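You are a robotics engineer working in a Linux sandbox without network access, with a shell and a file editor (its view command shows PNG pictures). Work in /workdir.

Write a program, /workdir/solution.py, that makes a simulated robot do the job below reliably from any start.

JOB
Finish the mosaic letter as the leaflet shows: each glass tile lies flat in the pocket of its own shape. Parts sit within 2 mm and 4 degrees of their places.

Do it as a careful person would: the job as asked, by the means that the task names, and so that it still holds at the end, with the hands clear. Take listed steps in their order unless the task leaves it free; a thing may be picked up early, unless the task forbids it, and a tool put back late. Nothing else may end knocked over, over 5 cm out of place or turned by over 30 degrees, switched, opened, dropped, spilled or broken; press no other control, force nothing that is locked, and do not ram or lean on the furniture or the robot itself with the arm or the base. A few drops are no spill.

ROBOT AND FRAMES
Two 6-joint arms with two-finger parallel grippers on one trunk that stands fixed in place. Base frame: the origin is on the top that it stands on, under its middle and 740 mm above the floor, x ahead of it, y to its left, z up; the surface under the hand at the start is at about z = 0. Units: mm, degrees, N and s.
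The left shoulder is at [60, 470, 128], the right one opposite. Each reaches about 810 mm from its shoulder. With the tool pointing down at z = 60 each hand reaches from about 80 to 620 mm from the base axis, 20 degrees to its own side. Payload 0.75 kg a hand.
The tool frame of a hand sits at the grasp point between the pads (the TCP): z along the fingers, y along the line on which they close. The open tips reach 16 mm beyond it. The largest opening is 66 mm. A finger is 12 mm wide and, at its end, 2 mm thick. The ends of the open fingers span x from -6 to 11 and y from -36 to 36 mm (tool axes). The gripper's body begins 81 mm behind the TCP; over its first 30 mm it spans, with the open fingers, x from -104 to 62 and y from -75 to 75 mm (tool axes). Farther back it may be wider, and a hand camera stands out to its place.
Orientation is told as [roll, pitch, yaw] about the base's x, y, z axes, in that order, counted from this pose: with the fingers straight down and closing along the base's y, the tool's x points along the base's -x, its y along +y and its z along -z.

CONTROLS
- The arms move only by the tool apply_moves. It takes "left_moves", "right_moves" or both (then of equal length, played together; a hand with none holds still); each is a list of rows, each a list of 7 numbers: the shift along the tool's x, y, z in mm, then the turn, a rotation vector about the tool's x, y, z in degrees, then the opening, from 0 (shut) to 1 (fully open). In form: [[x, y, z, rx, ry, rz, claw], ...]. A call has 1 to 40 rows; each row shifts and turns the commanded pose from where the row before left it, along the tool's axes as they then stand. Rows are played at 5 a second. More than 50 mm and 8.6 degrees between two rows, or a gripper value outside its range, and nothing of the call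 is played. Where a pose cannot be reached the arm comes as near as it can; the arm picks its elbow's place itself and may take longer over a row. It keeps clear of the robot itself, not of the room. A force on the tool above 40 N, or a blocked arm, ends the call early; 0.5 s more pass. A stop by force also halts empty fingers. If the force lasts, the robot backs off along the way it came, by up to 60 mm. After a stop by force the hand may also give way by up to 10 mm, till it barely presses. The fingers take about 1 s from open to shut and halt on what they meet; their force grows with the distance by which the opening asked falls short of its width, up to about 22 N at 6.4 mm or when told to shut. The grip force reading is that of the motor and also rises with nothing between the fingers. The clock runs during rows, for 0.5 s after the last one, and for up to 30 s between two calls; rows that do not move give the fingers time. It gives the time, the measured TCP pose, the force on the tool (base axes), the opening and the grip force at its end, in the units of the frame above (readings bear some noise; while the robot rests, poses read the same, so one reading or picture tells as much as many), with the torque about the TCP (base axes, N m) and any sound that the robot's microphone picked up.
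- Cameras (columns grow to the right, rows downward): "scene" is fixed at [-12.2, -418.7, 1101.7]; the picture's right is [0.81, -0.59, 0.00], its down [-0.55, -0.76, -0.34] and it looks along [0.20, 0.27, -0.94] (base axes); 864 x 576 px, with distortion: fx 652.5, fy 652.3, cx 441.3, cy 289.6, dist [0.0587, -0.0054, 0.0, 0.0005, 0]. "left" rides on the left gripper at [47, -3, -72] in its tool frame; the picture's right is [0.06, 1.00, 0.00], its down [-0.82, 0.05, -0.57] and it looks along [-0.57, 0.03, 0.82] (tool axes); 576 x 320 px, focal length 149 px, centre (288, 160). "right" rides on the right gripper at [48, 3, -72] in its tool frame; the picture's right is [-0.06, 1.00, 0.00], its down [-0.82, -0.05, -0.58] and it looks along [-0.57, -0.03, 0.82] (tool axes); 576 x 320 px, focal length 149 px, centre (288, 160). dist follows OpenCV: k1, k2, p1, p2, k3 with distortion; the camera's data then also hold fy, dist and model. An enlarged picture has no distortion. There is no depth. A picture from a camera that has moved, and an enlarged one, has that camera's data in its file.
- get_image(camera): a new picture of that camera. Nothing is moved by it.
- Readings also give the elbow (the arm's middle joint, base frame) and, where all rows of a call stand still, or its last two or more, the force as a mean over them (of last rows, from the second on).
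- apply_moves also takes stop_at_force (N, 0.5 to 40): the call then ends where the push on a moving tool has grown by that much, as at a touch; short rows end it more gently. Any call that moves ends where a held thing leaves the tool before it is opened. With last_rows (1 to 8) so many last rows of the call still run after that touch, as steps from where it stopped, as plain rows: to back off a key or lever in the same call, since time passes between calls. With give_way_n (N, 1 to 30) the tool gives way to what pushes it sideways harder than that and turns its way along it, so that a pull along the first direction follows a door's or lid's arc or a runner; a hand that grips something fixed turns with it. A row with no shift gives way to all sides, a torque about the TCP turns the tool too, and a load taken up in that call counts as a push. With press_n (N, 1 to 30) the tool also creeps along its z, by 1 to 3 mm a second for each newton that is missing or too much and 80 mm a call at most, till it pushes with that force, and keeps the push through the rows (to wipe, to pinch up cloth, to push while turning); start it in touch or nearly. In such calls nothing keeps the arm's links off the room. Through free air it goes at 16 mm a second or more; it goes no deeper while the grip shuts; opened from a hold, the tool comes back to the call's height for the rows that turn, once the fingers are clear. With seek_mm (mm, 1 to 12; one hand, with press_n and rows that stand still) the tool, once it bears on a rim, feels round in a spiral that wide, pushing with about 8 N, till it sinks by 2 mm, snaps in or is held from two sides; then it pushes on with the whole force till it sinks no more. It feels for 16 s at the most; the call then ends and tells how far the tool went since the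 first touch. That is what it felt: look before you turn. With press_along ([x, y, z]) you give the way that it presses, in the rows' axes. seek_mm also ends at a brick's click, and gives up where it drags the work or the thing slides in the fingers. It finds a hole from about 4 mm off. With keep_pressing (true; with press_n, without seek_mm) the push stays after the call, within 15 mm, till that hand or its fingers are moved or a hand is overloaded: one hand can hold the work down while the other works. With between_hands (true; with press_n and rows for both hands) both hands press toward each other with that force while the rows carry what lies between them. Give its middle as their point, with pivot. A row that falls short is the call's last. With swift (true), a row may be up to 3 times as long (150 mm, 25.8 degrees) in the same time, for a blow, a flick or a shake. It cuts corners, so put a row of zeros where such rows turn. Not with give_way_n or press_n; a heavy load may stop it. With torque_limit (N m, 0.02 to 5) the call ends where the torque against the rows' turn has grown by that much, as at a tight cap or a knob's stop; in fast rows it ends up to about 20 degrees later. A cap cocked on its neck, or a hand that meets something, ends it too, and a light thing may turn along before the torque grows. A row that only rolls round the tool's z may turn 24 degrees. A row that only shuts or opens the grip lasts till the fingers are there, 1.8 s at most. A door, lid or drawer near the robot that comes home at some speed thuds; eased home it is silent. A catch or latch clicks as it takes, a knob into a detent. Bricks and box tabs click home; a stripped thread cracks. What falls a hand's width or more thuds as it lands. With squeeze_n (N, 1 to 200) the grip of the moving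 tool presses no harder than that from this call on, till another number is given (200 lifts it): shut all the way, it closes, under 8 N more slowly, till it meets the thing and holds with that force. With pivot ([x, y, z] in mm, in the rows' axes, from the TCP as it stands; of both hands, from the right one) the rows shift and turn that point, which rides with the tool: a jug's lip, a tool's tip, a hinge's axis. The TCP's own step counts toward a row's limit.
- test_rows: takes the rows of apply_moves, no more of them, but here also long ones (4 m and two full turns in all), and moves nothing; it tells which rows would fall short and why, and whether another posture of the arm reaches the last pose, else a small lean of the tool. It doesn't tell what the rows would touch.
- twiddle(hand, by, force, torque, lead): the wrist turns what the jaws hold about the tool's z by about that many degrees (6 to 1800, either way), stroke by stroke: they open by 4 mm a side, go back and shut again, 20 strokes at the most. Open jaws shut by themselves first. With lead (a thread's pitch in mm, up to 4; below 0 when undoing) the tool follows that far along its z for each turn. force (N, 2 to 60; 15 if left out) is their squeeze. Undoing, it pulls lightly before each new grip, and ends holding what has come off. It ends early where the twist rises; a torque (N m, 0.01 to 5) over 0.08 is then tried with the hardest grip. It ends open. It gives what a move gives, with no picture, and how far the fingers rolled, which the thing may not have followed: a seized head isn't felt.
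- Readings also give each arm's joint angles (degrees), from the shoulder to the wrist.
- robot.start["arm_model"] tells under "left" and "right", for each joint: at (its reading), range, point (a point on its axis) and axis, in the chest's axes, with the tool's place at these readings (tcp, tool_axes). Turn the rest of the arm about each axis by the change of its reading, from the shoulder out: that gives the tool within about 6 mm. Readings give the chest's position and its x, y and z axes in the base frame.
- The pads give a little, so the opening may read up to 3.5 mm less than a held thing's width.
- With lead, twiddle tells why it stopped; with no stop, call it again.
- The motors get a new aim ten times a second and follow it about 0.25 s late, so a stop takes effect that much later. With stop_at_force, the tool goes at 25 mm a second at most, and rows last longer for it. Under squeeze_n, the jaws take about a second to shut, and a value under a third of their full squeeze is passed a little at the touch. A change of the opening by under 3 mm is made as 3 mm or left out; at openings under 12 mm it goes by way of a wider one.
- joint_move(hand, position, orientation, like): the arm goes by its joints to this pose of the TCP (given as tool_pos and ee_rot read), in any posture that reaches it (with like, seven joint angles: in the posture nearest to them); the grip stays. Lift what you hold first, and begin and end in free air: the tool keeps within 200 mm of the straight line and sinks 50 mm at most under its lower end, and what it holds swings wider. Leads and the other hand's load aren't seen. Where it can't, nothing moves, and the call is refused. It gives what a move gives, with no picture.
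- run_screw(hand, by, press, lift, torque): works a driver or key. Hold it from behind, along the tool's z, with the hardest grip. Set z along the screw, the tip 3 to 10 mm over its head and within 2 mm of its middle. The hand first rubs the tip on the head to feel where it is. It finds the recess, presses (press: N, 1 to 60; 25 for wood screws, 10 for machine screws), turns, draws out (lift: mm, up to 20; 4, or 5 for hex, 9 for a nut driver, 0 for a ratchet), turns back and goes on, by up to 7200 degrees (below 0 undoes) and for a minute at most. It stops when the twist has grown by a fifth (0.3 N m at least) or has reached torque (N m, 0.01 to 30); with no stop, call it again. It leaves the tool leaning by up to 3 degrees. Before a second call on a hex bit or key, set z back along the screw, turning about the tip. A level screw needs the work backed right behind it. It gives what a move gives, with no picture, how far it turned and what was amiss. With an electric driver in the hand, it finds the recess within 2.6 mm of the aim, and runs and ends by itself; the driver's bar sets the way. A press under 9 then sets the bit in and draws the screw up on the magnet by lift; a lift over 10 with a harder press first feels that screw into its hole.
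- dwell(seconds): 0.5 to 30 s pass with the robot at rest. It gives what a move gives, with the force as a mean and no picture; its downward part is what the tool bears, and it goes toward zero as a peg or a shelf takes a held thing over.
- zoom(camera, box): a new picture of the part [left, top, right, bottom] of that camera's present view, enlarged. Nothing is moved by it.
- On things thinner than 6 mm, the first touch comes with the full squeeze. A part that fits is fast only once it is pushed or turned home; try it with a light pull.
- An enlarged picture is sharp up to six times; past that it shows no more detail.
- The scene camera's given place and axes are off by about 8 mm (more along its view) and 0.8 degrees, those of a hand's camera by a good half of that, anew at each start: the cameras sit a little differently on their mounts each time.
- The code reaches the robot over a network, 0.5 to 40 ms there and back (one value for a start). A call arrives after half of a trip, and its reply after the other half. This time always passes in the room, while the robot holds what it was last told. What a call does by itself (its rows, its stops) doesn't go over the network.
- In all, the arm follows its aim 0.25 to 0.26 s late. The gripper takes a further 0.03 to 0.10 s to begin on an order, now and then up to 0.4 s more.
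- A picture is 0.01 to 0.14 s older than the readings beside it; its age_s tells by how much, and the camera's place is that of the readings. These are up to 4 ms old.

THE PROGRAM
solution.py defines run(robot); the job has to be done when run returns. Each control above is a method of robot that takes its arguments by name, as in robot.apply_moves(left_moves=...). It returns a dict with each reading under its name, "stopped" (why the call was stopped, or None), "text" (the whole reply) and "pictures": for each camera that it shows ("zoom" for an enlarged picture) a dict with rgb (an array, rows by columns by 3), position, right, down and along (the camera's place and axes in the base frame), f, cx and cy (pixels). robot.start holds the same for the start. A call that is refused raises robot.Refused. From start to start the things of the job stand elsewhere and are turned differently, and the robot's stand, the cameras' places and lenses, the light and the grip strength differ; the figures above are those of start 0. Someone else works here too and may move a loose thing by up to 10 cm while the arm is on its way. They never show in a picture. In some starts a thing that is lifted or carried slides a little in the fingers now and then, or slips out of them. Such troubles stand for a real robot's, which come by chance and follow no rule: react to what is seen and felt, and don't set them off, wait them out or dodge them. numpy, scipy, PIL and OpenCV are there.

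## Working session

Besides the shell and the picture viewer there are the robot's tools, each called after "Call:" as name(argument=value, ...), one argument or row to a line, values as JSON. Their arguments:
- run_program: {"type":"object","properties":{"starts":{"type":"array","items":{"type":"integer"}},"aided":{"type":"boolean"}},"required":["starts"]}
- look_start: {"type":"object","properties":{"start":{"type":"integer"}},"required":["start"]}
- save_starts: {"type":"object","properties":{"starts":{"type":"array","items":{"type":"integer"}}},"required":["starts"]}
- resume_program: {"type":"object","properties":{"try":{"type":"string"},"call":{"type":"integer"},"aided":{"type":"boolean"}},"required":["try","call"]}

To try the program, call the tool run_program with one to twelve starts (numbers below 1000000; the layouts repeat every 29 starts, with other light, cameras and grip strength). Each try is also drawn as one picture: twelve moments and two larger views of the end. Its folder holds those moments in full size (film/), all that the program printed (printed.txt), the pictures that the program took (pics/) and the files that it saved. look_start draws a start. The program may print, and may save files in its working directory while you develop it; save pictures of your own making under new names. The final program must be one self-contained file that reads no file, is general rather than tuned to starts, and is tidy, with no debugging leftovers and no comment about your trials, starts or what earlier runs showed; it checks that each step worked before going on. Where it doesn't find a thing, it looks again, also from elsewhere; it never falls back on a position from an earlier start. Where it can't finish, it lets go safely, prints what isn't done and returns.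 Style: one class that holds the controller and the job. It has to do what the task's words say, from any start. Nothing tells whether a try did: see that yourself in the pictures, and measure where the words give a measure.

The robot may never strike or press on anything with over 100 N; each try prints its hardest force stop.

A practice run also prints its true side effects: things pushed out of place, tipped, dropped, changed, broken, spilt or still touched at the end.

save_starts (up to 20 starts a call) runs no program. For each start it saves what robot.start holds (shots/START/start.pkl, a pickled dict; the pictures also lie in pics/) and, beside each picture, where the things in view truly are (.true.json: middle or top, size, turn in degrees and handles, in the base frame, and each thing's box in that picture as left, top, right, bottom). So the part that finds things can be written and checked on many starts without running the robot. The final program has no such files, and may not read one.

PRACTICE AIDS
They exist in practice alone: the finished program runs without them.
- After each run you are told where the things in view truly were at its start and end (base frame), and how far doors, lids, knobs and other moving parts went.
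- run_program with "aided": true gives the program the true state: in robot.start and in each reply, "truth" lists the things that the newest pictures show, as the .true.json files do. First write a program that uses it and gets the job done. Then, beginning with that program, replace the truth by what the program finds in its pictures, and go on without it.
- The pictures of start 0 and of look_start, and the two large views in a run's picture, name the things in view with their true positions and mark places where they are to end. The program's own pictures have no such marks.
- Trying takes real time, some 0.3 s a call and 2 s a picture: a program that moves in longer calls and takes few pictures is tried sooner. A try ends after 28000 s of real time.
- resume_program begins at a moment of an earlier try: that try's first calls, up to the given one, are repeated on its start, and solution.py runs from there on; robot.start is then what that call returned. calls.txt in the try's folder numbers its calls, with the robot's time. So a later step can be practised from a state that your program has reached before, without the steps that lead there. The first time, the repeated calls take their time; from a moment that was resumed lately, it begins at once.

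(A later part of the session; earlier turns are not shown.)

```bash
cd /workdir && cat src/a_head.py src/b_see.py
```

```text
"""Lay the twelve glass tiles of the mosaic letter U into their pockets.

The scene camera finds the blank, the leaflet and the tiles.  Each arm is then
calibrated with its hand camera, on its own fingertips and on the blank.  Tile
by tile, in the leaflet's order, a hand takes the tile by its inner and outer
edge, measures how it sits in the fingers and steers it into its pocket by
sight.  A tile that no arm can both reach and lay is first set down on a free
spot and taken anew; one that has fallen is looked for and, if need be, turned
face up again.

Lengths are in mm, angles in radians unless named otherwise; poses are 4 x 4
matrices.  A hand's "grip" frame has the tool's axes and lies midway between
the ends of its fingers.
"""
import contextlib
import itertools
from types import SimpleNamespace

import cv2
import numpy as np
from scipy.optimize import least_squares
from scipy.spatial.transform import Rotation

DEG = np.pi / 180

# The kit.  The blank's frame lies on the table under its middle, with x toward
# the tips of the U.  The pockets are listed in the order of the leaflet's steps.
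POCKETS = (
    ((101.43, 62.97), (101.44, 105.02), (54.22, 104.99), (70.00, 62.96)),
    ((66.86, 62.94), (56.27, 90.64), (37.96, 105.00), (21.74, 104.96), (29.22, 62.86)),
    ((14.36, 62.93), (23.53, 77.62), (18.64, 104.89), (-10.55, 103.93), (-1.06, 62.75)),
    ((-7.45, 77.04), (-13.52, 103.31), (-60.01, 83.46), (-29.62, 53.44), (-15.12, 58.49)),
    ((-53.10, 27.71), (-41.31, 41.34), (-42.95, 62.44), (-62.55, 81.76), (-81.81, 61.67)),
    ((-54.75, 25.03), (-74.10, 47.90), (-88.71, 45.58), (-100.36, 16.75), (-59.54, 6.46)),
    ((-56.96, -18.84), (-58.44, -6.56), (-74.61, 7.24), (-100.77, 13.81), (-98.56, -25.76)),
    ((-65.21, -79.22), (-41.23, -44.83), (-55.96, -21.74), (-97.59, -28.56)),
    ((-1.30, -104.17), (-7.88, -76.31), (-23.65, -54.58), (-39.31, -46.22), (-63.13, -81.21)),
    ((37.38, -105.05), (28.95, -62.96), (6.57, -62.17), (-4.84, -76.07), (1.89, -104.86)),
    ((75.51, -62.93), (32.06, -62.97), (37.47, -90.09), (50.30, -104.84), (63.01, -104.90)),
    ((101.69, -104.78), (101.70, -62.94), (78.36, -62.97), (66.25, -105.05)),
)
COLOURS = ("green", "yellow", "blue", "white", "orange", "green",
           "red", "white", "blue", "yellow", "red", "orange")
HUES = {"red": (0.82, -0.41, -0.41), "orange": (0.72, -0.03, -0.69), "yellow": (0.49, 0.32, -0.81),
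        "green": (-0.73, 0.68, 0.05), "blue": (-0.58, -0.21, 0.79)}
RIM_HEIGHT, POCKET_DEPTH, POCKET_PLAY = 31.0, 4.0, 0.7
TILE_HEIGHT, TILE_ROUNDING, GLINT_WIDTH = 13.0, 1.0, 1.4
BEND_X, BEND_INNER, BEND_OUTER, TIPS_X = 2.94, 54.92, 111.0, 108.06
JIG_BLOCKS = (((-113, 55), (-36, 122)), ((-113, -127), (-35, -60)), ((-55, -55), (29, 55)))
JIG_HEIGHT = 15.0
# The leaflet's frame lies on the middle of its front foot, with x to its back.
LEAFLET_WIDTH, LEAFLET_DEPTH, LEAFLET_TOP = 420.0, 193.0, (149.0, 265.0)
# The bench, in the blank's frame: a wall bounds it on the left, and its far corners are kept for supplies.
WALL_Y, SUPPLIES, SUPPLIES_HEIGHT = 710.0, ((240.0, 510.0), (400.0, 710.0)), 190.0

# The robot.
FINGERTIPS = (3.3, 0.0, 16.0)
FULL_OPENING = 66.0
TOOL_DOWN = np.diag([-1.0, 1.0, -1.0])
# Balls (x, y, z, radius) that cover the gripper's body, in the grip frame.
GRIPPER_BODY = np.array(
    [(-3, y, -112, 25) for y in (-54, -27, 0, 27, 54)]
    + [(-3, y, -85, 22) for y in (-42, 42)]
    + [(-45, 0, -135, 22), (-82, 0, -135, 29), (45, 0, -92, 16), (-3, 0, -160, 36), (-3, 0, -216, 40)], float)
# Balls that cover the camera mast, in the base frame.
MAST = np.array([(0, 0, z, 52) for z in (5, 30)] + [(0, 0, z, 44) for z in (55, 75)]
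                + [(-0.27 * (z - 90), 0, z, 21) for z in range(100, 460, 15)], float)
# Cylinders (radius, height) that cover an arm's foot.
ARM_FOOT = ((102.0, 6.0), (66.0, 72.0), (36.0, 150.0))
# The upper arm's length, and the half width and half thickness of its top.
UPPER_ARM = (300.0, 35.0, 30.0)
# How far a joint's aim must lead it before it moves, backward and forward.
FRICTION_LEAD = np.radians([[-0.12, -2.0, -0.9, -0.15, -0.1, -0.15], [0.12, 0.0, 0.0, 0.15, 0.3, 0.15]])
JOINT_SCATTER = np.radians([0.05, 0.08, 0.1, 0.1, 0.15, 0.1])

WORK_AREA = ((-110.0, -720.0), (690.0, 720.0))
# Places for the hand cameras to search, ahead of the blank and to its left.
SEARCH_GRID = ((-220, -30, 160), (-470, -280, -95, 95, 280, 470))
PARK = (290.0, 450.0, 200.0)
# Hand poses from which the blank is seen: short of its middle, aside, height and turn in degrees.
CALIBRATION_VIEWS = ((90, 0, 200, 0), (80, 110, 110, -70), (-10, 0, 130, 160), (80, -110, 110, 70), (220, 0, 90, 0),
                     (140, 60, 150, -30), (140, -60, 150, 30), (50, 0, 110, -100), (160, 0, 180, 0))
# The middle of what a hand camera sees beside the fingers, in the grip's axes.
LINE_OF_SIGHT = np.array([-0.12, 0.0, 0.99])
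GRIP_HEIGHT, HOVER = 7.2, 26.0
# How far a carried tile is expected to stray in the fingers, along and about the grip's axes.
CARRIED = (1.0, 0.3, 1.0, 0.003, 0.01, 0.02)
MOST_LEAN = 51 * DEG
MOST_TURNS = 16


class Trouble(Exception):
    """A step did not work out; the job goes on from a new look at things."""


def rigid(position=(0.0, 0.0, 0.0), rotvec=(0.0, 0.0, 0.0), axes=None):
    """The pose with this position, turned by a rotation vector or given by its axes."""
    pose = np.eye(4)
    pose[:3, 3] = position
    if axes is None:
        pose[:3, :3] = cv2.Rodrigues(np.array(rotvec, float))[0]
    else:
        u, _, v = np.linalg.svd(axes)
        pose[:3, :3] = u @ v
    return pose


def twist(six):
    return rigid(six[:3], six[3:6])


def untwist(pose):
    return np.r_[pose[:3, 3], Rotation.from_matrix(pose[:3, :3]).as_rotvec()]


def inverse(pose):
    return np.linalg.inv(pose)


def moved(pose, points):
    return np.asarray(points, float) @ pose[:3, :3].T + pose[:3, 3]


def raised(pose, height):
    return rigid((0, 0, height)) @ pose


def flat_pose(x, y, z, yaw):
    return rigid((x, y, z), (0, 0, yaw))


def hand_pose(x, y, z, yaw):
    """Fingers straight down, the hand camera facing the way of yaw."""
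    return flat_pose(x, y, z, yaw) @ rigid(axes=TOOL_DOWN)


def yaw_of(pose):
    return np.arctan2(pose[1, 0], pose[0, 0])


def tilt_of(pose):
    return np.arccos(np.clip(pose[2, 2], -1, 1))


def lean_of(grip):
    return np.pi - tilt_of(grip)


def offset(goal, pose):
    """Shift and turn that bring pose to goal, in the outer frame's axes."""
    return np.r_[goal[:3, 3] - pose[:3, 3], Rotation.from_matrix(goal[:3, :3] @ pose[:3, :3].T).as_rotvec()]


def apart(pose, others):
    """Whether a tile in this pose is another one than those in the other poses."""
    return all(np.linalg.norm(middle_of(pose) - middle_of(other)) >= 22 for other in others)


def tumbled(middle):
    """Poses of a tile with its middle at this place, either face up and turned every way."""
    return [flat_pose(*middle, yaw) @ rigid(rotvec=(over, 0, 0)) @ rigid((0, 0, -TILE_HEIGHT / 2))
            for over in (0, np.pi) for yaw in np.arange(10) * 36 * DEG]


def middle_of(pose):
    return moved(pose, (0, 0, TILE_HEIGHT / 2))


def row(before, after, claw):
    """The row of apply_moves that leads from one tool pose to another."""
    step = untwist(inverse(before) @ after)
    return [*step[:3].tolist(), *np.degrees(step[3:]).tolist(), claw]


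def wrapped(angle):
    return (angle + np.pi) % (2 * np.pi) - np.pi


def unit(vectors):
    return vectors / np.maximum(np.linalg.norm(vectors, axis=-1, keepdims=True), 1e-9)


def at_height(points, z):
    points = np.asarray(points, float)
    return np.concatenate([points, np.broadcast_to(z, points.shape[:-1])[..., None]], axis=-1)


def side_normals(polygon):
    along = unit(np.roll(polygon, -1, axis=0) - polygon)
    return np.c_[along[:, 1], -along[:, 0]]


def inset(polygon, by):
    normals = side_normals(polygon)
    reach = (normals * polygon).sum(axis=1) - by
    return np.array([np.linalg.solve(normals[[i - 1, i]], reach[[i - 1, i]]) for i in range(len(polygon))])


def centroid(polygon):
    moments = cv2.moments(polygon.astype(np.float32))
    return np.array([moments["m10"], moments["m01"]]) / moments["m00"]


def outline(polygon, z, step=2.0, margin=1.5):
    """Samples along a counter-clockwise polygon: rows of point, tangent and outward direction."""
    rows = []
    for a, b, normal in zip(polygon, np.roll(polygon, -1, axis=0), side_normals(polygon)):
        length = np.linalg.norm(b - a)
        spots = np.linspace(margin, length - margin, max(2, int(length / step))) if length > 3 * margin \
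            else [length / 2]
        rows += [[(*(a + (b - a) * s / length), z), (*((b - a) / length), 0), (*normal, 0)] for s in spots]
    return np.array(rows)


def prism(polygon, low, high):
    return np.vstack([at_height(polygon, low), at_height(polygon, high)])


def prism_distance(points, polygon, height):
    """About how far points lie outside a convex prism that stands on z = 0."""
    normals = side_normals(polygon)
    aside = (points[..., :2] @ normals.T - (normals * polygon).sum(axis=1)).max(axis=-1)
    return corner_distance(aside, points[..., 2] - height)


def corner_distance(a, b):
    return np.where((a > 0) & (b > 0), np.hypot(a, b), np.maximum(a, b))


def rectangle(low, high):
    return np.array([low, (high[0], low[1]), high, (low[0], high[1])], float)


def letter_shape():
    """The outline of the U, counter-clockwise."""
    turn = np.linspace(90 * DEG, 270 * DEG, 46)
    arc = np.c_[np.cos(turn), np.sin(turn)]
    return np.vstack([[(TIPS_X, BEND_OUTER)], arc * BEND_OUTER + (BEND_X, 0),
                      [(TIPS_X, -BEND_OUTER), (TIPS_X, -BEND_INNER)],
                      arc[::-1] * BEND_INNER + (BEND_X, 0), [(TIPS_X, BEND_INNER)]])


def finger_corners(opening, side, depths):
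    """Corners of a finger's cross sections at these distances from its end, in the grip frame."""
    return np.array([(x, side * (opening / 2 + y), -d) for d in depths
                     for x in (5.0 + 0.197 * d, -5.0 - 0.355 * d)
                     for y in (-0.09 + 0.1 * d, 1.59 + 0.454 * d)])


def finger_edges(opening):
    """The outline of both fingers' ends as the hand camera sees it; rows as from outline."""
    rows = []
    for side in (1, -1):
        ends, backs = finger_corners(opening, side, (0, 22)).reshape(2, 4, 3)
        for a, b, outward in ((ends[1], backs[1], (0, side, 0)), (ends[0], ends[2], (0, -side, 0)),
                              (ends[2], backs[2], (0, -side, 0))):
            rows += [(a + share * (b - a), unit(b - a), outward) for share in np.linspace(0.1, 0.9, 12)]
    return np.array(rows)


def disc(radius):
    return cv2.getStructuringElement(cv2.MORPH_ELLIPSE, (1 + 2 * round(radius),) * 2)


def project(view, points):
    """Pixel positions of points given in the camera's frame."""
    return points[..., :2] / np.maximum(points[..., 2:], 1e-3) * view.f + view.centre


def pixels(view, points):
    return project(view, moved(inverse(view.pose), points))


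def sample(image, where):
    """The image at these pixel positions; NaN outside it."""
    grid = np.clip(where - 0.5, -1e4, 1e4).reshape(where.shape[0], -1, 2).astype(np.float32)
    values = cv2.remap(image, grid, None, cv2.INTER_LINEAR, borderMode=cv2.BORDER_CONSTANT,
                       borderValue=(np.nan,) * 3)
    return values.reshape(where.shape[:-1] + image.shape[2:])


class Mosaic:
    """The controller and the job."""

    def __init__(self, robot):
        self.robot = robot
        self.reading = robot.start
        self.random = np.random.default_rng(0)
        self.arms = [self.make_arm(name) for name in ("left", "right")]
        self.scene = self.make_view(robot.start["pictures"]["scene"])
        self.pockets = [np.array(pocket, float) for pocket in POCKETS]
        self.shapes = [inset(pocket, POCKET_PLAY) - centroid(pocket) for pocket in self.pockets]
        self.seats = [rigid((*centroid(pocket), RIM_HEIGHT - POCKET_DEPTH)) for pocket in self.pockets]
        self.blank = None
        self.leaflet = None
        self.loose = {}
        self.laid = set()
        self.turns = [0] * len(POCKETS)

    # ---------------------------------------------------------------- pictures

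    @staticmethod
    def make_view(picture):
        axes = np.stack([picture[name] for name in ("right", "down", "along")], axis=1)
        return SimpleNamespace(image=np.asarray(picture["rgb"], np.float32), f=picture["f"],
                               centre=np.array([picture["cx"], picture["cy"]]),
                               pose=rigid(picture["position"], axes=axes), covers=[])

    def look(self, arm, points=None):
        """A picture by an arm's camera, or by the scene camera, enlarged so as to frame these points."""
        lens = arm.lens if arm else self.scene
        if arm:
            lens.pose = self.grip_pose(arm) @ arm.mount
        size = np.array(lens.image.shape[1::-1], float)
        low, high = np.zeros(2), size
        if points is not None:
            where = np.clip(pixels(lens, points), 0, size)
            low, high = where.min(axis=0), where.max(axis=0)
        half = size / 2 * np.clip(((high - low) / size).max(), 1 / 6, 1)
        middle = np.clip((low + high) / 2, half, size - half)
        box = np.clip([middle - half, middle + half], 0, size).ravel()
        reply = self.robot.zoom(camera=arm.name if arm else "scene", box=box.tolist())
        view = self.make_view(reply["pictures"]["zoom"])
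        view.pose = lens.pose
        if arm:
            view.covers = [moved(self.grip_pose(arm), finger_corners(self.opening(arm), side, (0, 55)))
                           for side in (1, -1)]
        return view

    @staticmethod
    def hidden(view, covers, margin):
        """An image that is 1 where convex bodies, given by their corners, stand in the way."""
        mask = np.zeros(view.image.shape[:2], np.uint8)
        for corners in covers:
            seen = moved(inverse(view.pose), corners)
            if seen[:, 2].min() > 3:
                hull = cv2.convexHull(np.clip(project(view, seen), -1e4, 1e4).astype(np.int32))
                cv2.fillConvexPoly(mask, hull, 1)
                cv2.polylines(mask, [hull], True, 1, 1 + int(2 * margin * view.f / seen[:, 2].max()))
        return mask.astype(np.float32)

    @staticmethod
    def contrast(view, kind, pose):
        """An image whose values fall as one leaves a thing of this kind, at about this pose, across its outline."""
        if kind in HUES:
            hue = np.float32(HUES[kind])
            like, unlike = view.image @ hue, np.abs(view.image @ np.cross(hue, np.float32([0.577] * 3)))
            like -= np.clip(1.5 * unlike - 0.5 * like - 5, 0, np.maximum(like, 0))
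            glint = GLINT_WIDTH * view.f / np.linalg.norm(pose[:3, 3] - view.pose[:3, 3])
            return cv2.morphologyEx(like, cv2.MORPH_CLOSE, disc(glint / 2))
        weights = {"white": (0.1, 0.2, 0.7), "pocket": (0, -0.4, -0.6), "finger": (-0.33, -0.33, -0.33)}
< truncated lines 352-478 >
...yaw[j, i], best[j, i] / (100 * len(edges))
                best[max(j - 6, 0):j + 7, max(i - 6, 0):i + 7] = 0

    # -------------------------------------------------------------- the blank

    def rim_edges(self, step=2.0):
        """The edges of the blank's pale top, with 'outward' pointing onto it."""
        border = outline(letter_shape(), RIM_HEIGHT, step, 3.0) * np.array([1, 1, -1])[:, None]
        return np.vstack([border] + [outline(pocket, RIM_HEIGHT, step)
                                     for k, pocket in enumerate(self.pockets) if k not in self.laid])

    def rough_rim(self):
        return np.vstack([outline(inset(pocket, 0.5), RIM_HEIGHT, 14.0, 5.0) for pocket in self.pockets])

    def scan_blank(self, view, pose, spread, pivot):
        return self.scan(view, self.contrast(view, "pocket", pose), self.rim_edges()[None, ::4], pose, spread, pivot)

    def fit_blank(self, view, pose, spread, reaches, about=rigid((0, 0, RIM_HEIGHT))):
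        edges = self.rim_edges()
        covers = [moved(pose @ self.seats[k], prism(self.shapes[k], POCKET_DEPTH, TILE_HEIGHT)) for k in self.laid]
        sight = view, self.contrast(view, "pocket", pose), self.hidden(view, view.covers + covers, 1.5), lambda _: edges
        return self.fit([sight], pose, "pocket", spread, reaches, about)

    @staticmethod
    def blank_corners(pose, margin):
        reach = BEND_OUTER + margin
        return moved(pose, at_height(rectangle((-reach, -reach), (reach, reach)), RIM_HEIGHT))

    def find_blank(self, arm):
        """Find the blank with an arm's camera, or with the scene camera, whose pose is then corrected by it."""
        view = self.look(arm)
        for _, x, y, yaw, _ in self.match_outlines(view, WORK_AREA, [self.rough_rim()], RIM_HEIGHT, RIM_HEIGHT, 4):
            guess = flat_pose(x, y, 0, yaw)
            view = self.look(arm, self.blank_corners(guess, 15))
            pose = self.scan_blank(view, guess, (4, 4, 6, 0.02, 0.02, 0.03), guess)
            found = self.fit_blank(view, pose, (15, 15, 15, 0.03, 0.03, 0.05), (1.5, 1.0, 0.7, 0.5))
            if found.support > 0.55:
                self.blank = flat_pose(*found.pose[:2, 3], 0, yaw_of(found.pose))
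                if not arm:
                    self.scene.pose = self.blank @ inverse(found.pose) @ self.scene.pose
                return True
        return False

    # ------------------------------------------------------------- the leaflet

    def find_leaflet(self, arm):
        """Find the leaflet as a bright leaning rectangle that faces the robot."""
        view = self.look(arm)
        slope = np.hypot(*LEAFLET_TOP)
        face = np.array([(0, 1, 0), (LEAFLET_TOP[0] / slope, 0, LEAFLET_TOP[1] / slope)])
        edges = outline(rectangle((-LEAFLET_WIDTH / 2, 0), (LEAFLET_WIDTH / 2, slope)), 0, 20.0, 10.0)[..., :2] @ face
        paper = np.log(view.image.min(axis=2) + 20)
        guesses = np.array(list(itertools.product(np.arange(250, 700, 7.0), np.arange(-420, 421, 7.0),
                                                  np.arange(-30, 31, 2.5) * DEG)))
        for width in (7.0, 5.0, 3.0, 2.5):
            blurred = cv2.GaussianBlur(paper, (0, 0), 0.15 * width)
            scores = []
            for part in np.array_split(guesses, 1 + len(guesses) // 5000):
                turns = Rotation.from_rotvec(np.outer(part[:, 2], (0, 0, 1))).as_matrix().transpose(0, 2, 1)
                inner, outer = (sample(blurred, pixels(view, (edges[:, 0] + by * edges[:, 2]) @ turns
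                                                       + at_height(part[:, None, :2], 0)))
                                for by in (-width, width))
                bright = np.nan_to_num(np.clip(inner - np.percentile(paper[::8, ::8], 97), -0.6, -0.2) + 0.4)
                scores.append((np.clip(np.nan_to_num(inner - outer), -0.1, 0.3) + 0.5 * bright).mean(axis=1))
            scores = np.concatenate(scores)
            best = guesses[np.argsort(-scores)[:40]]
            guesses = np.vstack([best, np.repeat(best, 60, axis=0)
                                 + self.random.normal(size=(2400, 3)) * (0.6, 0.6, 0.003) * width])
        if scores.max() > 0.12:
            self.leaflet = flat_pose(best[0, 0], best[0, 1], 0, best[0, 2])
        return self.leaflet is not None

    # --------------------------------------------------------------- the tiles

    def tile_edges(self, k, view, pose):
        """A tile's edges in a picture: its near face, then its far one, with no outward direction where unseen."""
        edges = outline(self.shapes[k], 0.0, 1.5, 2.0)
        eye = moved(inverse(pose), view.pose[:3, 3])
        sight = (*eye[:2], max(eye[2], TILE_HEIGHT - eye[2])) - edges[:, 0]
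        slant = np.arctan2((sight * edges[:, 2]).sum(axis=1), sight[:, 2])
        shown = np.sin(slant) * TILE_HEIGHT * view.f / np.linalg.norm(sight, axis=1) > 3.5
        near, bend = edges.copy(), np.where(slant > 0, 30 * DEG, -slant)
        near[:, 0] -= TILE_ROUNDING * (1 - np.cos(bend))[:, None] * edges[:, 2]
        near[:, 0, 2] = TILE_HEIGHT - TILE_ROUNDING * (1 - np.sin(bend))
        edges[~shown | (k in self.laid), 2] = 0
        edges = np.vstack([near, edges])
        if eye[2] < TILE_HEIGHT / 2:
            edges[:, 0, 2] = TILE_HEIGHT - edges[:, 0, 2]
        return edges

    def tile_corners(self, k, pose, margin=0.0):
        shape = self.shapes[k] + margin * unit(self.shapes[k])
        return moved(pose, prism(shape, 0, TILE_HEIGHT))

    def fit_tile(self, view, k, guesses, spread, reaches=(3.0, 2.0, 1.2, 0.8, 0.5), about=np.eye(4)):
        """Fit a tile's edges from each of the first guesses, and give the best fit.

        A side matches by its top or by its foot; seen is the share of the outline that is in view.
        """
        sight = (view, self.contrast(view, COLOURS[k], guesses[0]), self.hidden(view, view.covers, 1.0),
                 lambda pose: self.tile_edges(k, view, pose))
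        fits = [self.fit([sight], guess, COLOURS[k], spread, reaches, about) for guess in guesses]
        for found in fits:
            matched, in_view = (flags.reshape(2, -1).any(axis=0) for flags in (found.matched, found.in_view))
            found.support, found.seen = matched.sum() / max(in_view.sum(), 1), in_view.mean()
            found.merit = found.support + 0.5 * found.matched.mean() - 0.1 * min(tilt_of(found.pose), 0.6)
        return max(fits, key=lambda found: found.merit)

    def fit_perched(self, view, k, guesses):
        """Fit a tile that may lean on something, at any tilt and height, from each of these guesses."""
        image, middle = self.contrast(view, COLOURS[k], guesses[0]), rigid((0, 0, TILE_HEIGHT / 2))
        edges = np.array([outline(self.shapes[k], z, 6.0, 3.0) for z in (0.5, TILE_HEIGHT - 0.5)])
        # The shaded sides are to count as much as the top.
        inside, outside = (np.median(np.nan_to_num(sample(image, pixels(view, moved(guesses[0], edges[:, :, 0] * by)))))
                           for by in ((0.3, 0.3, 1), (2, 2, 1)))
        image = np.minimum(image, max((inside + outside) / 2, outside + 15))
        fits = []
        for guess in guesses:
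            ray = unit(view.pose[:3, 3] - middle_of(guess))
            pivot = rigid(middle_of(guess), np.cross((0, 0, 1), ray))
            pose = self.scan(view, image, edges, guess, (3, 3, 10, 0.5, 0.5, 0.25), pivot)
            found = self.fit_tile(view, k, [pose], (10, 10, 10, 0.3, 0.3, 0.3), about=middle)
            found.merit += self.plausible(view, k, found.pose)
            fits.append(found)
            if found.support > 0.96 and found.merit > 2:
                break
        return max(fits, key=lambda found: found.merit)

    def colour_match(self, view, k, pose):
        """From 0 to 1, how well the colours within a tile's silhouette suit that tile."""
        edge = outline(self.shapes[k], TILE_HEIGHT, 1.5, 2.0)
        inner = np.vstack([edge[:, 0] - by * edge[:, 2] for by in (1.5, 4, 8)])
        inside, table = (sample(view.image, pixels(view, moved(pose, points))[:, None])[:, 0]
                         for points in (inner, edge[:, 0] + 12 * edge[:, 2]))
        inside, table = (colours[np.isfinite(colours[:, 0])] for colours in (inside, table))
        if min(len(inside), len(table)) < 10:
            return 0.0
        table = table[np.argsort(np.ptp(table, axis=1) / (table.sum(axis=1) + 1))[:len(table) // 2]].mean(axis=0)
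        colour = inside.mean(axis=0) * np.clip(table.mean() / (table + 1), 0.9, 1.1)
        chroma = colour - colour.mean()
        vivid = np.linalg.norm(chroma)
        if COLOURS[k] == "white":
            vivid, light = min(vivid, np.sqrt(3) * inside.mean(axis=0).std()), colour.mean() / table.mean()
            return float(np.clip((32 - vivid) / 14, 0, 1) * np.clip((light - 0.85) / 0.15, 0, 1))
        hue_error = np.arccos(np.clip(chroma @ unit(np.array(HUES[COLOURS[k]])) / max(vivid, 1e-6), -1, 1))
        return float(np.clip((32 * DEG - hue_error) / (14 * DEG), 0, 1) * np.clip((vivid - 4) / 12, 0, 1))

    def in_sight(self, view, pose):
        """Whether the leaflet, which has tiles printed on it, leaves the view of a tile in this pose free."""
        ray = middle_of(pose) + np.outer(np.geomspace(0.002, 1, 60), view.pose[:3, 3] - middle_of(pose))
        return self.leaflet_distance(ray).min() > 0

    def plausible(self, view, k, pose):
        """Whether a tile could rest in this pose, and be seen there."""
        edge = moved(pose, np.vstack([outline(self.shapes[k], z, 6.0, 0.0)[:, 0] for z in (0.0, TILE_HEIGHT)]))
        inside = np.minimum(self.low_distance(edge, tiles=False), edge[:, 2]).min() < -17
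        afloat = np.minimum(self.low_distance(edge, without=k), edge[:, 2]).min() > 12
        return not inside and not afloat and self.in_sight(view, pose)

    def match_tiles(self, view, area, wanted, floor, count):
        """Rough poses of these tiles lying level at the height floor in an area, as (share that matches, tile, pose)."""
        shapes = [outline(self.shapes[k], 0, 6.0, 3.0) for k in wanted]
        return [(share, wanted[index], flat_pose(x, y, floor, yaw)) for index, x, y, yaw, share
                in self.match_outlines(view, area, shapes, floor, floor + TILE_HEIGHT - 1, count)]

    def rating(self, view, k, found):
        """A factor from 0 to 1 for a sighting, by its colour, by how much of it is in view and by its place."""
        return self.plausible(view, k, found.pose) * min(1.0, found.seen + 0.15) \
            * (0.75 + 0.25 * self.colour_match(view, k, found.pose))

    def glimpse_tiles(self, view, area):
        """The unlaid tiles that seem to lie flat on the table in an area, as (score, tile, pose), the best first."""
        glimpses = []
        for share, k, pose in self.match_tiles(view, area, self.unlaid(), 0.0, 5):
            if share > 0.35 and self.colour_match(view, k, pose) > 0:
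                found = self.fit_tile(view, k, [pose], (5, 5, 1, 0.003, 0.003, 0.2), (3.0, 2.0, 1.2, 0.8))
                glimpses.append(((share + found.support) / 2 * self.rating(view, k, found), k,
                                 flat_pose(*found.pose[:2, 3], 0, yaw_of(found.pose))))
        return sorted((glimpse for glimpse in glimpses if glimpse[0] > 0.5), key=lambda glimpse: -glimpse[0])

    def spot_tiles(self, arm, glimpses):
        """Enlarge each place where a glimpse does not agree with the map; gives the sightings made there."""
        spotted, places = [], []
        for score, k, place in glimpses:
            if score > 0.6 and apart(place, places) and (k not in self.loose or apart(place, [self.loose[k]])):
                view = self.look(arm, self.tile_corners(k, place, 20))
                for j, pose in [glimpse[1:] for glimpse in glimpses if not apart(glimpse[2], [place])]:
                    found = self.fit_tile(view, j, [pose], (5, 5, 4, 0.01, 0.01, 0.2))
                    spotted.append((found.support * self.rating(view, j, found), j, pose))
            places.append(place)
        return spotted

    def spot_fallen(self, arm, view, area, k):
        """Sightings of a tile lying anyhow in an area, from the patches of its colour that nothing accounts for."""
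        height = 0.8 * RIM_HEIGHT
        ground = np.stack(np.meshgrid(*(np.arange(a, b, 2.0) for a, b in zip(*area))), axis=-1)
        known = [self.tile_corners(j, pose) for j, pose in self.tile_poses().items() if COLOURS[j] == COLOURS[k]]
        colour = self.contrast(view, COLOURS[k], rigid((*np.mean(area, axis=0), height)))
        colour[self.hidden(view, view.covers + known, 0) > 0] = np.nan
        patches = np.nan_to_num(sample(colour, pixels(view, at_height(ground, height))), nan=-50)
        patches = cv2.GaussianBlur(cv2.erode(patches, disc(3)), (0, 0), 3)
        spotted = []
        for _ in range(10):
            middle = ground.reshape(-1, 2)[patches.argmax()]
            patches[np.linalg.norm(ground - middle, axis=-1) < 25] = -np.inf
            guesses = tumbled((*middle, height))
            if max(self.colour_match(view, k, guess) for guess in guesses[::4]) > 0.3 \
                    and self.in_sight(view, guesses[0]):
                close = self.look(arm, self.tile_corners(k, guesses[0], 30))
                found = self.fit_perched(close, k, guesses)
                spotted.append((found.support * self.rating(close, k, found), k, found.pose))
                if spotted[-1][0] > 0.9 or len(spotted) == 3:
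                    break
        return spotted

    def note_tiles(self, spotted):
        """Enter the surest of these sightings in the map, one for each tile and for each place."""
        noted = {}
        for score, k, pose in sorted(spotted, key=lambda sighting: -sighting[0]):
            if score > 0.8 and k not in noted and apart(pose, noted.values()):
                noted[k] = pose
        self.loose = {**{k: pose for k, pose in self.loose.items() if apart(pose, noted.values())}, **noted}

    def tile_poses(self):
        return {**self.loose, **{k: self.blank @ self.seats[k] for k in self.laid}}

    def unlaid(self):
        return [k for k in range(len(POCKETS)) if k not in self.laid]

    def missing(self):
        return [k for k in self.unlaid() if k not in self.loose]

    def survey(self):
        """Look for all loose tiles with the scene camera, part by part of the table; gives all glimpses."""
        (x0, y0), (x1, y1) = WORK_AREA
        glimpses = []
        for xs, ys in itertools.product(itertools.pairwise(np.linspace(x0, x1, 3)),
                                        itertools.pairwise(np.linspace(y0, y1, 4))):
            area = ((xs[0] - 35, ys[0] - 35), (xs[1] + 35, ys[1] + 35))
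            glimpses += self.glimpse_tiles(self.look(None, at_height(rectangle(*area), 0)), area)
        glimpses.sort(key=lambda glimpse: -glimpse[0])
        self.note_tiles(self.spot_tiles(None, glimpses))
        return glimpses
```

```bash
cd /workdir && sed -n 50,182p src/b_see.py
```

```text
            glint = GLINT_WIDTH * view.f / np.linalg.norm(pose[:3, 3] - view.pose[:3, 3])
            return cv2.morphologyEx(like, cv2.MORPH_CLOSE, disc(glint / 2))
        weights = {"white": (0.1, 0.2, 0.7), "pocket": (0, -0.4, -0.6), "finger": (-0.33, -0.33, -0.33)}
        return view.image @ np.float32(weights[kind])

    # ------------------------------------------------------------ model fitting

    def measure_edges(self, view, image, mask, pose, edges, reach, either_way):
        """Find each model edge across its direction.

        Returns which samples are in view and, for those, the pixels that a small twist of the model
        moves them by, their distance from the edge found (NaN if there is none) and their pixels per mm.
        """
        to_camera = inverse(view.pose) @ pose
        seen = moved(to_camera, edges[:, 0])
        where = project(view, seen)
        along = unit(project(view, moved(to_camera, edges[:, 0] + edges[:, 1])) - where)
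        across = np.c_[-along[:, 1], along[:, 0]]
        scale = ((project(view, moved(to_camera, edges[:, 0] + edges[:, 2])) - where) * across).sum(axis=1)
        across, scale = across * np.sign(scale)[:, None], np.abs(scale)
        keep = (seen[:, 2] > 20) & (scale > 0.3) & (sample(mask, where[:, None])[:, 0] == 0)
        if not keep.any():
            return keep, np.zeros((0, 6)), np.zeros(0), np.zeros(0)
        edges, seen, where, along, across, scale = (a[keep] for a in (edges, seen, where, along, across, scale))
        window = np.maximum(reach * scale, 1.5)[:, None]
        steps = np.arange(-np.ceil(window.max()) - 1.5, np.ceil(window.max()) + 1.6, 0.5)
        line = where[:, None] + steps[:, None] * across[:, None]
        profile = sum(sample(image, line + shift * along[:, None]) for shift in (-1.3, 0, 1.3)) / 3
        fall = np.nan_to_num(profile[:, :-3] - profile[:, 3:])
        steps = steps[:-3] + 0.75
        fall = np.abs(fall) if either_way else fall
        merit = np.where(np.abs(steps) <= window + 0.5, fall * np.exp(-0.5 * (steps / window) ** 2), -1)
        merit[:, 1:-1] *= (fall[:, 1:-1] >= fall[:, :-2]) & (fall[:, 1:-1] >= fall[:, 2:])
        peak = np.clip(merit.argmax(axis=1), 1, len(steps) - 2)
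        before, top, after = (fall[np.arange(len(peak)), peak + i] for i in (-1, 0, 1))
        distance = steps[peak] + 0.25 * np.clip((after - before) / np.maximum(2 * top - before - after, 1e-6), -1, 1)
        distance[(top < 3.5) | (merit.max(axis=1) <= 0)] = np.nan
        pull = view.f / seen[:, 2:] * np.c_[across, -(across * seen[:, :2]).sum(axis=1) / seen[:, 2]]
        pull = pull @ to_camera[:3, :3]
        return keep, np.c_[pull, np.cross(edges[:, 0], pull)], distance, scale

    def fit(self, sights, pose, kind, spread, reaches, about=np.eye(4)):
        """Refine a pose on the edges in several pictures.

        sights lists (view, contrast image, mask, function from pose to edges).  spread is how far the model's
        frame about may stray from the first guess.  support is the share of the edges in view that match.
        """
        expected, turn, scaling = pose, about[:3, :3].T, np.eye(7)
        scaling[:6, :6] = np.block([[turn, turn @ np.cross(np.eye(3), about[:3, 3]).T], [0 * turn, turn]])
        # A seventh unknown takes up the pixels by which glare widens the pale rim.
        scaling /= np.r_[spread, 1.0 if kind == "pocket" else 0.001][:, None]
        stiffness = scaling.T @ scaling
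        for reach in reaches:
            parts = [self.measure_edges(view, image, mask, pose, edges(pose), reach, kind == "white")
                     for view, image, mask, edges in sights]
            in_view, slopes, distance, scale = (np.concatenate(part) for part in zip(*parts))
            found = np.isfinite(distance)
            slopes, distance, scale = np.c_[slopes[found], np.ones(found.sum())], distance[found], scale[found]
            strayed, change = np.r_[untwist(inverse(expected) @ pose), 0], np.zeros(7)
            for narrowing in (1.5, 2, 3, 4, 6, 8):
                miss = (distance - slopes @ change) / np.maximum(reach * scale / narrowing, 0.45)
                weight = 1 / (1 + miss ** 2) ** 2
                change = np.linalg.solve(slopes.T @ (slopes * weight[:, None]) + stiffness,
                                         slopes.T @ (weight * distance) - stiffness @ strayed)
            pose = pose @ twist(change)
        matched = np.zeros_like(in_view)
        matched[np.flatnonzero(in_view)[found]] = np.abs(distance - slopes @ change) < np.maximum(0.3 * scale, 0.7)
        return SimpleNamespace(pose=pose, matched=matched, in_view=in_view,
                               support=matched.sum() / max(in_view.sum(), 1))

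    def scan(self, view, image, edges, pose, spread, pivot):
        """Search widely round pose, at random and ever more closely, for the best match of a thing's outline.

        edges come in layers, of which the one that lies outermost in the picture counts; spread is about pivot.
        """
        to_pivot, to_camera, width, count = inverse(pivot) @ pose, inverse(view.pose) @ pivot, 1.8, 1200
        points, outward = moved(to_pivot, edges[:, :, 0]).reshape(-1, 3), edges[:, :, 2].reshape(-1, 3)
        outward = width * outward @ to_pivot[:3, :3].T
        scale = view.f / np.linalg.norm(moved(to_camera, points.mean(axis=0)))
        guesses = self.random.normal(size=(3 * count, 6)) * spread
        for coarse in (3.0, 2.0, 1.5, 1.0, 1.0, 0.7):
            blurred = cv2.GaussianBlur(image, (0, 0), max(0.6, 0.3 * coarse * width * scale))
            turns = Rotation.from_rotvec(guesses[:, 3:]).as_matrix().transpose(0, 2, 1)
            inner, outer = (sample(blurred, project(view, moved(to_camera, p @ turns + guesses[:, None, :3])))
                            .reshape(len(guesses), len(edges), -1).min(axis=1)
                            for p in (points - coarse * outward, points + 0.6 * outward))
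            fall = np.clip(np.nan_to_num(inner - outer), -35, 35)
            best = guesses[np.argsort(-fall.mean(axis=1))[:30]]
            scatter = 0.3 * np.cov(best.T) + np.diag(0.002 * np.square(spread))
            guesses = np.vstack([best, best[self.random.integers(30, size=count)]
                                 + self.random.multivariate_normal(np.zeros(6), scatter, count)])
        return pivot @ twist(best[0]) @ to_pivot

    def match_outlines(self, view, area, shapes, low, high, count):
        """Slide and turn flat shapes over an area; yields (shape's index, x, y, yaw, share that matches).

        Sides that face the camera are looked for at the height low, the others at the height high.
        """
        cell, ways = 2.0, 16
        fine = np.stack(np.meshgrid(*(np.arange(a, b, cell / 2) for a, b in zip(*area))), axis=-1)
        ground = fine[::2, ::2]
        tensors = []
        for z in (low, high):
            flat = cv2.GaussianBlur(sample(view.image, pixels(view, at_height(fine, z))), (0, 0), 0.8)
            dy, dx = (np.nan_to_num(d) for d in np.gradient(flat, axis=(0, 1)))
            tensors.append([cv2.blur((a * b).sum(axis=2), (2, 2))[::2, ::2] for a, b in ((dx, dx), (dx, dy), (dy, dy))])
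        border = int(max(np.abs(edges[:, 0, :2]).max() for edges in shapes) * 1.5 / cell) + 2
        maps = []
        for angle in np.arange(ways) * 2 * np.pi / ways:
            c, s = np.cos(angle), np.sin(angle)
            xx, xy, yy = np.where((view.pose[:2, 3] - ground) @ (c, s) > 0, *tensors)
            power = np.maximum(c * c * xx + 2 * c * s * xy + s * s * yy, 0)
            strength = np.clip(np.sqrt(power) / 8 - 0.2, 0, 1) * (power / (xx + yy + 1e-6)) ** 3
            strength = 0.5 * strength + 0.5 * cv2.dilate(strength, np.ones((3, 3)))
            maps.append(np.pad((100 * strength).astype(np.uint16), border))
        rows, columns = ground.shape[:2]
        for index, edges in enumerate(shapes):
            best, best_yaw = np.zeros((rows, columns), np.uint16), np.zeros((rows, columns))
            turns = int(np.linalg.norm(edges[:, 0, :2], axis=1).max() * 2)
            for yaw in np.arange(turns) * 2 * np.pi / turns:
                shifts = np.rint(moved(flat_pose(0, 0, 0, yaw), edges[:, 0])[:, :2] / cell).astype(int) + border
                facing = np.rint((np.arctan2(edges[:, 2, 1], edges[:, 2, 0]) + yaw) * ways / (2 * np.pi)).astype(int)
                total = np.zeros_like(best)
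                for (i, j), way in zip(shifts, facing % ways):
                    total += maps[way][j:j + rows, i:i + columns]
                best_yaw[total > best] = yaw
                best = np.maximum(best, total)
            for _ in range(count):
                j, i = np.unravel_index(best.argmax(), best.shape)
                yield index, *ground[j, i], best_yaw[j, i], best[j, i] / (100 * len(edges))
                best[max(j - 6, 0):j + 7, max(i - 6, 0):i + 7] = 0

    # -------------------------------------------------------------- the blank
```

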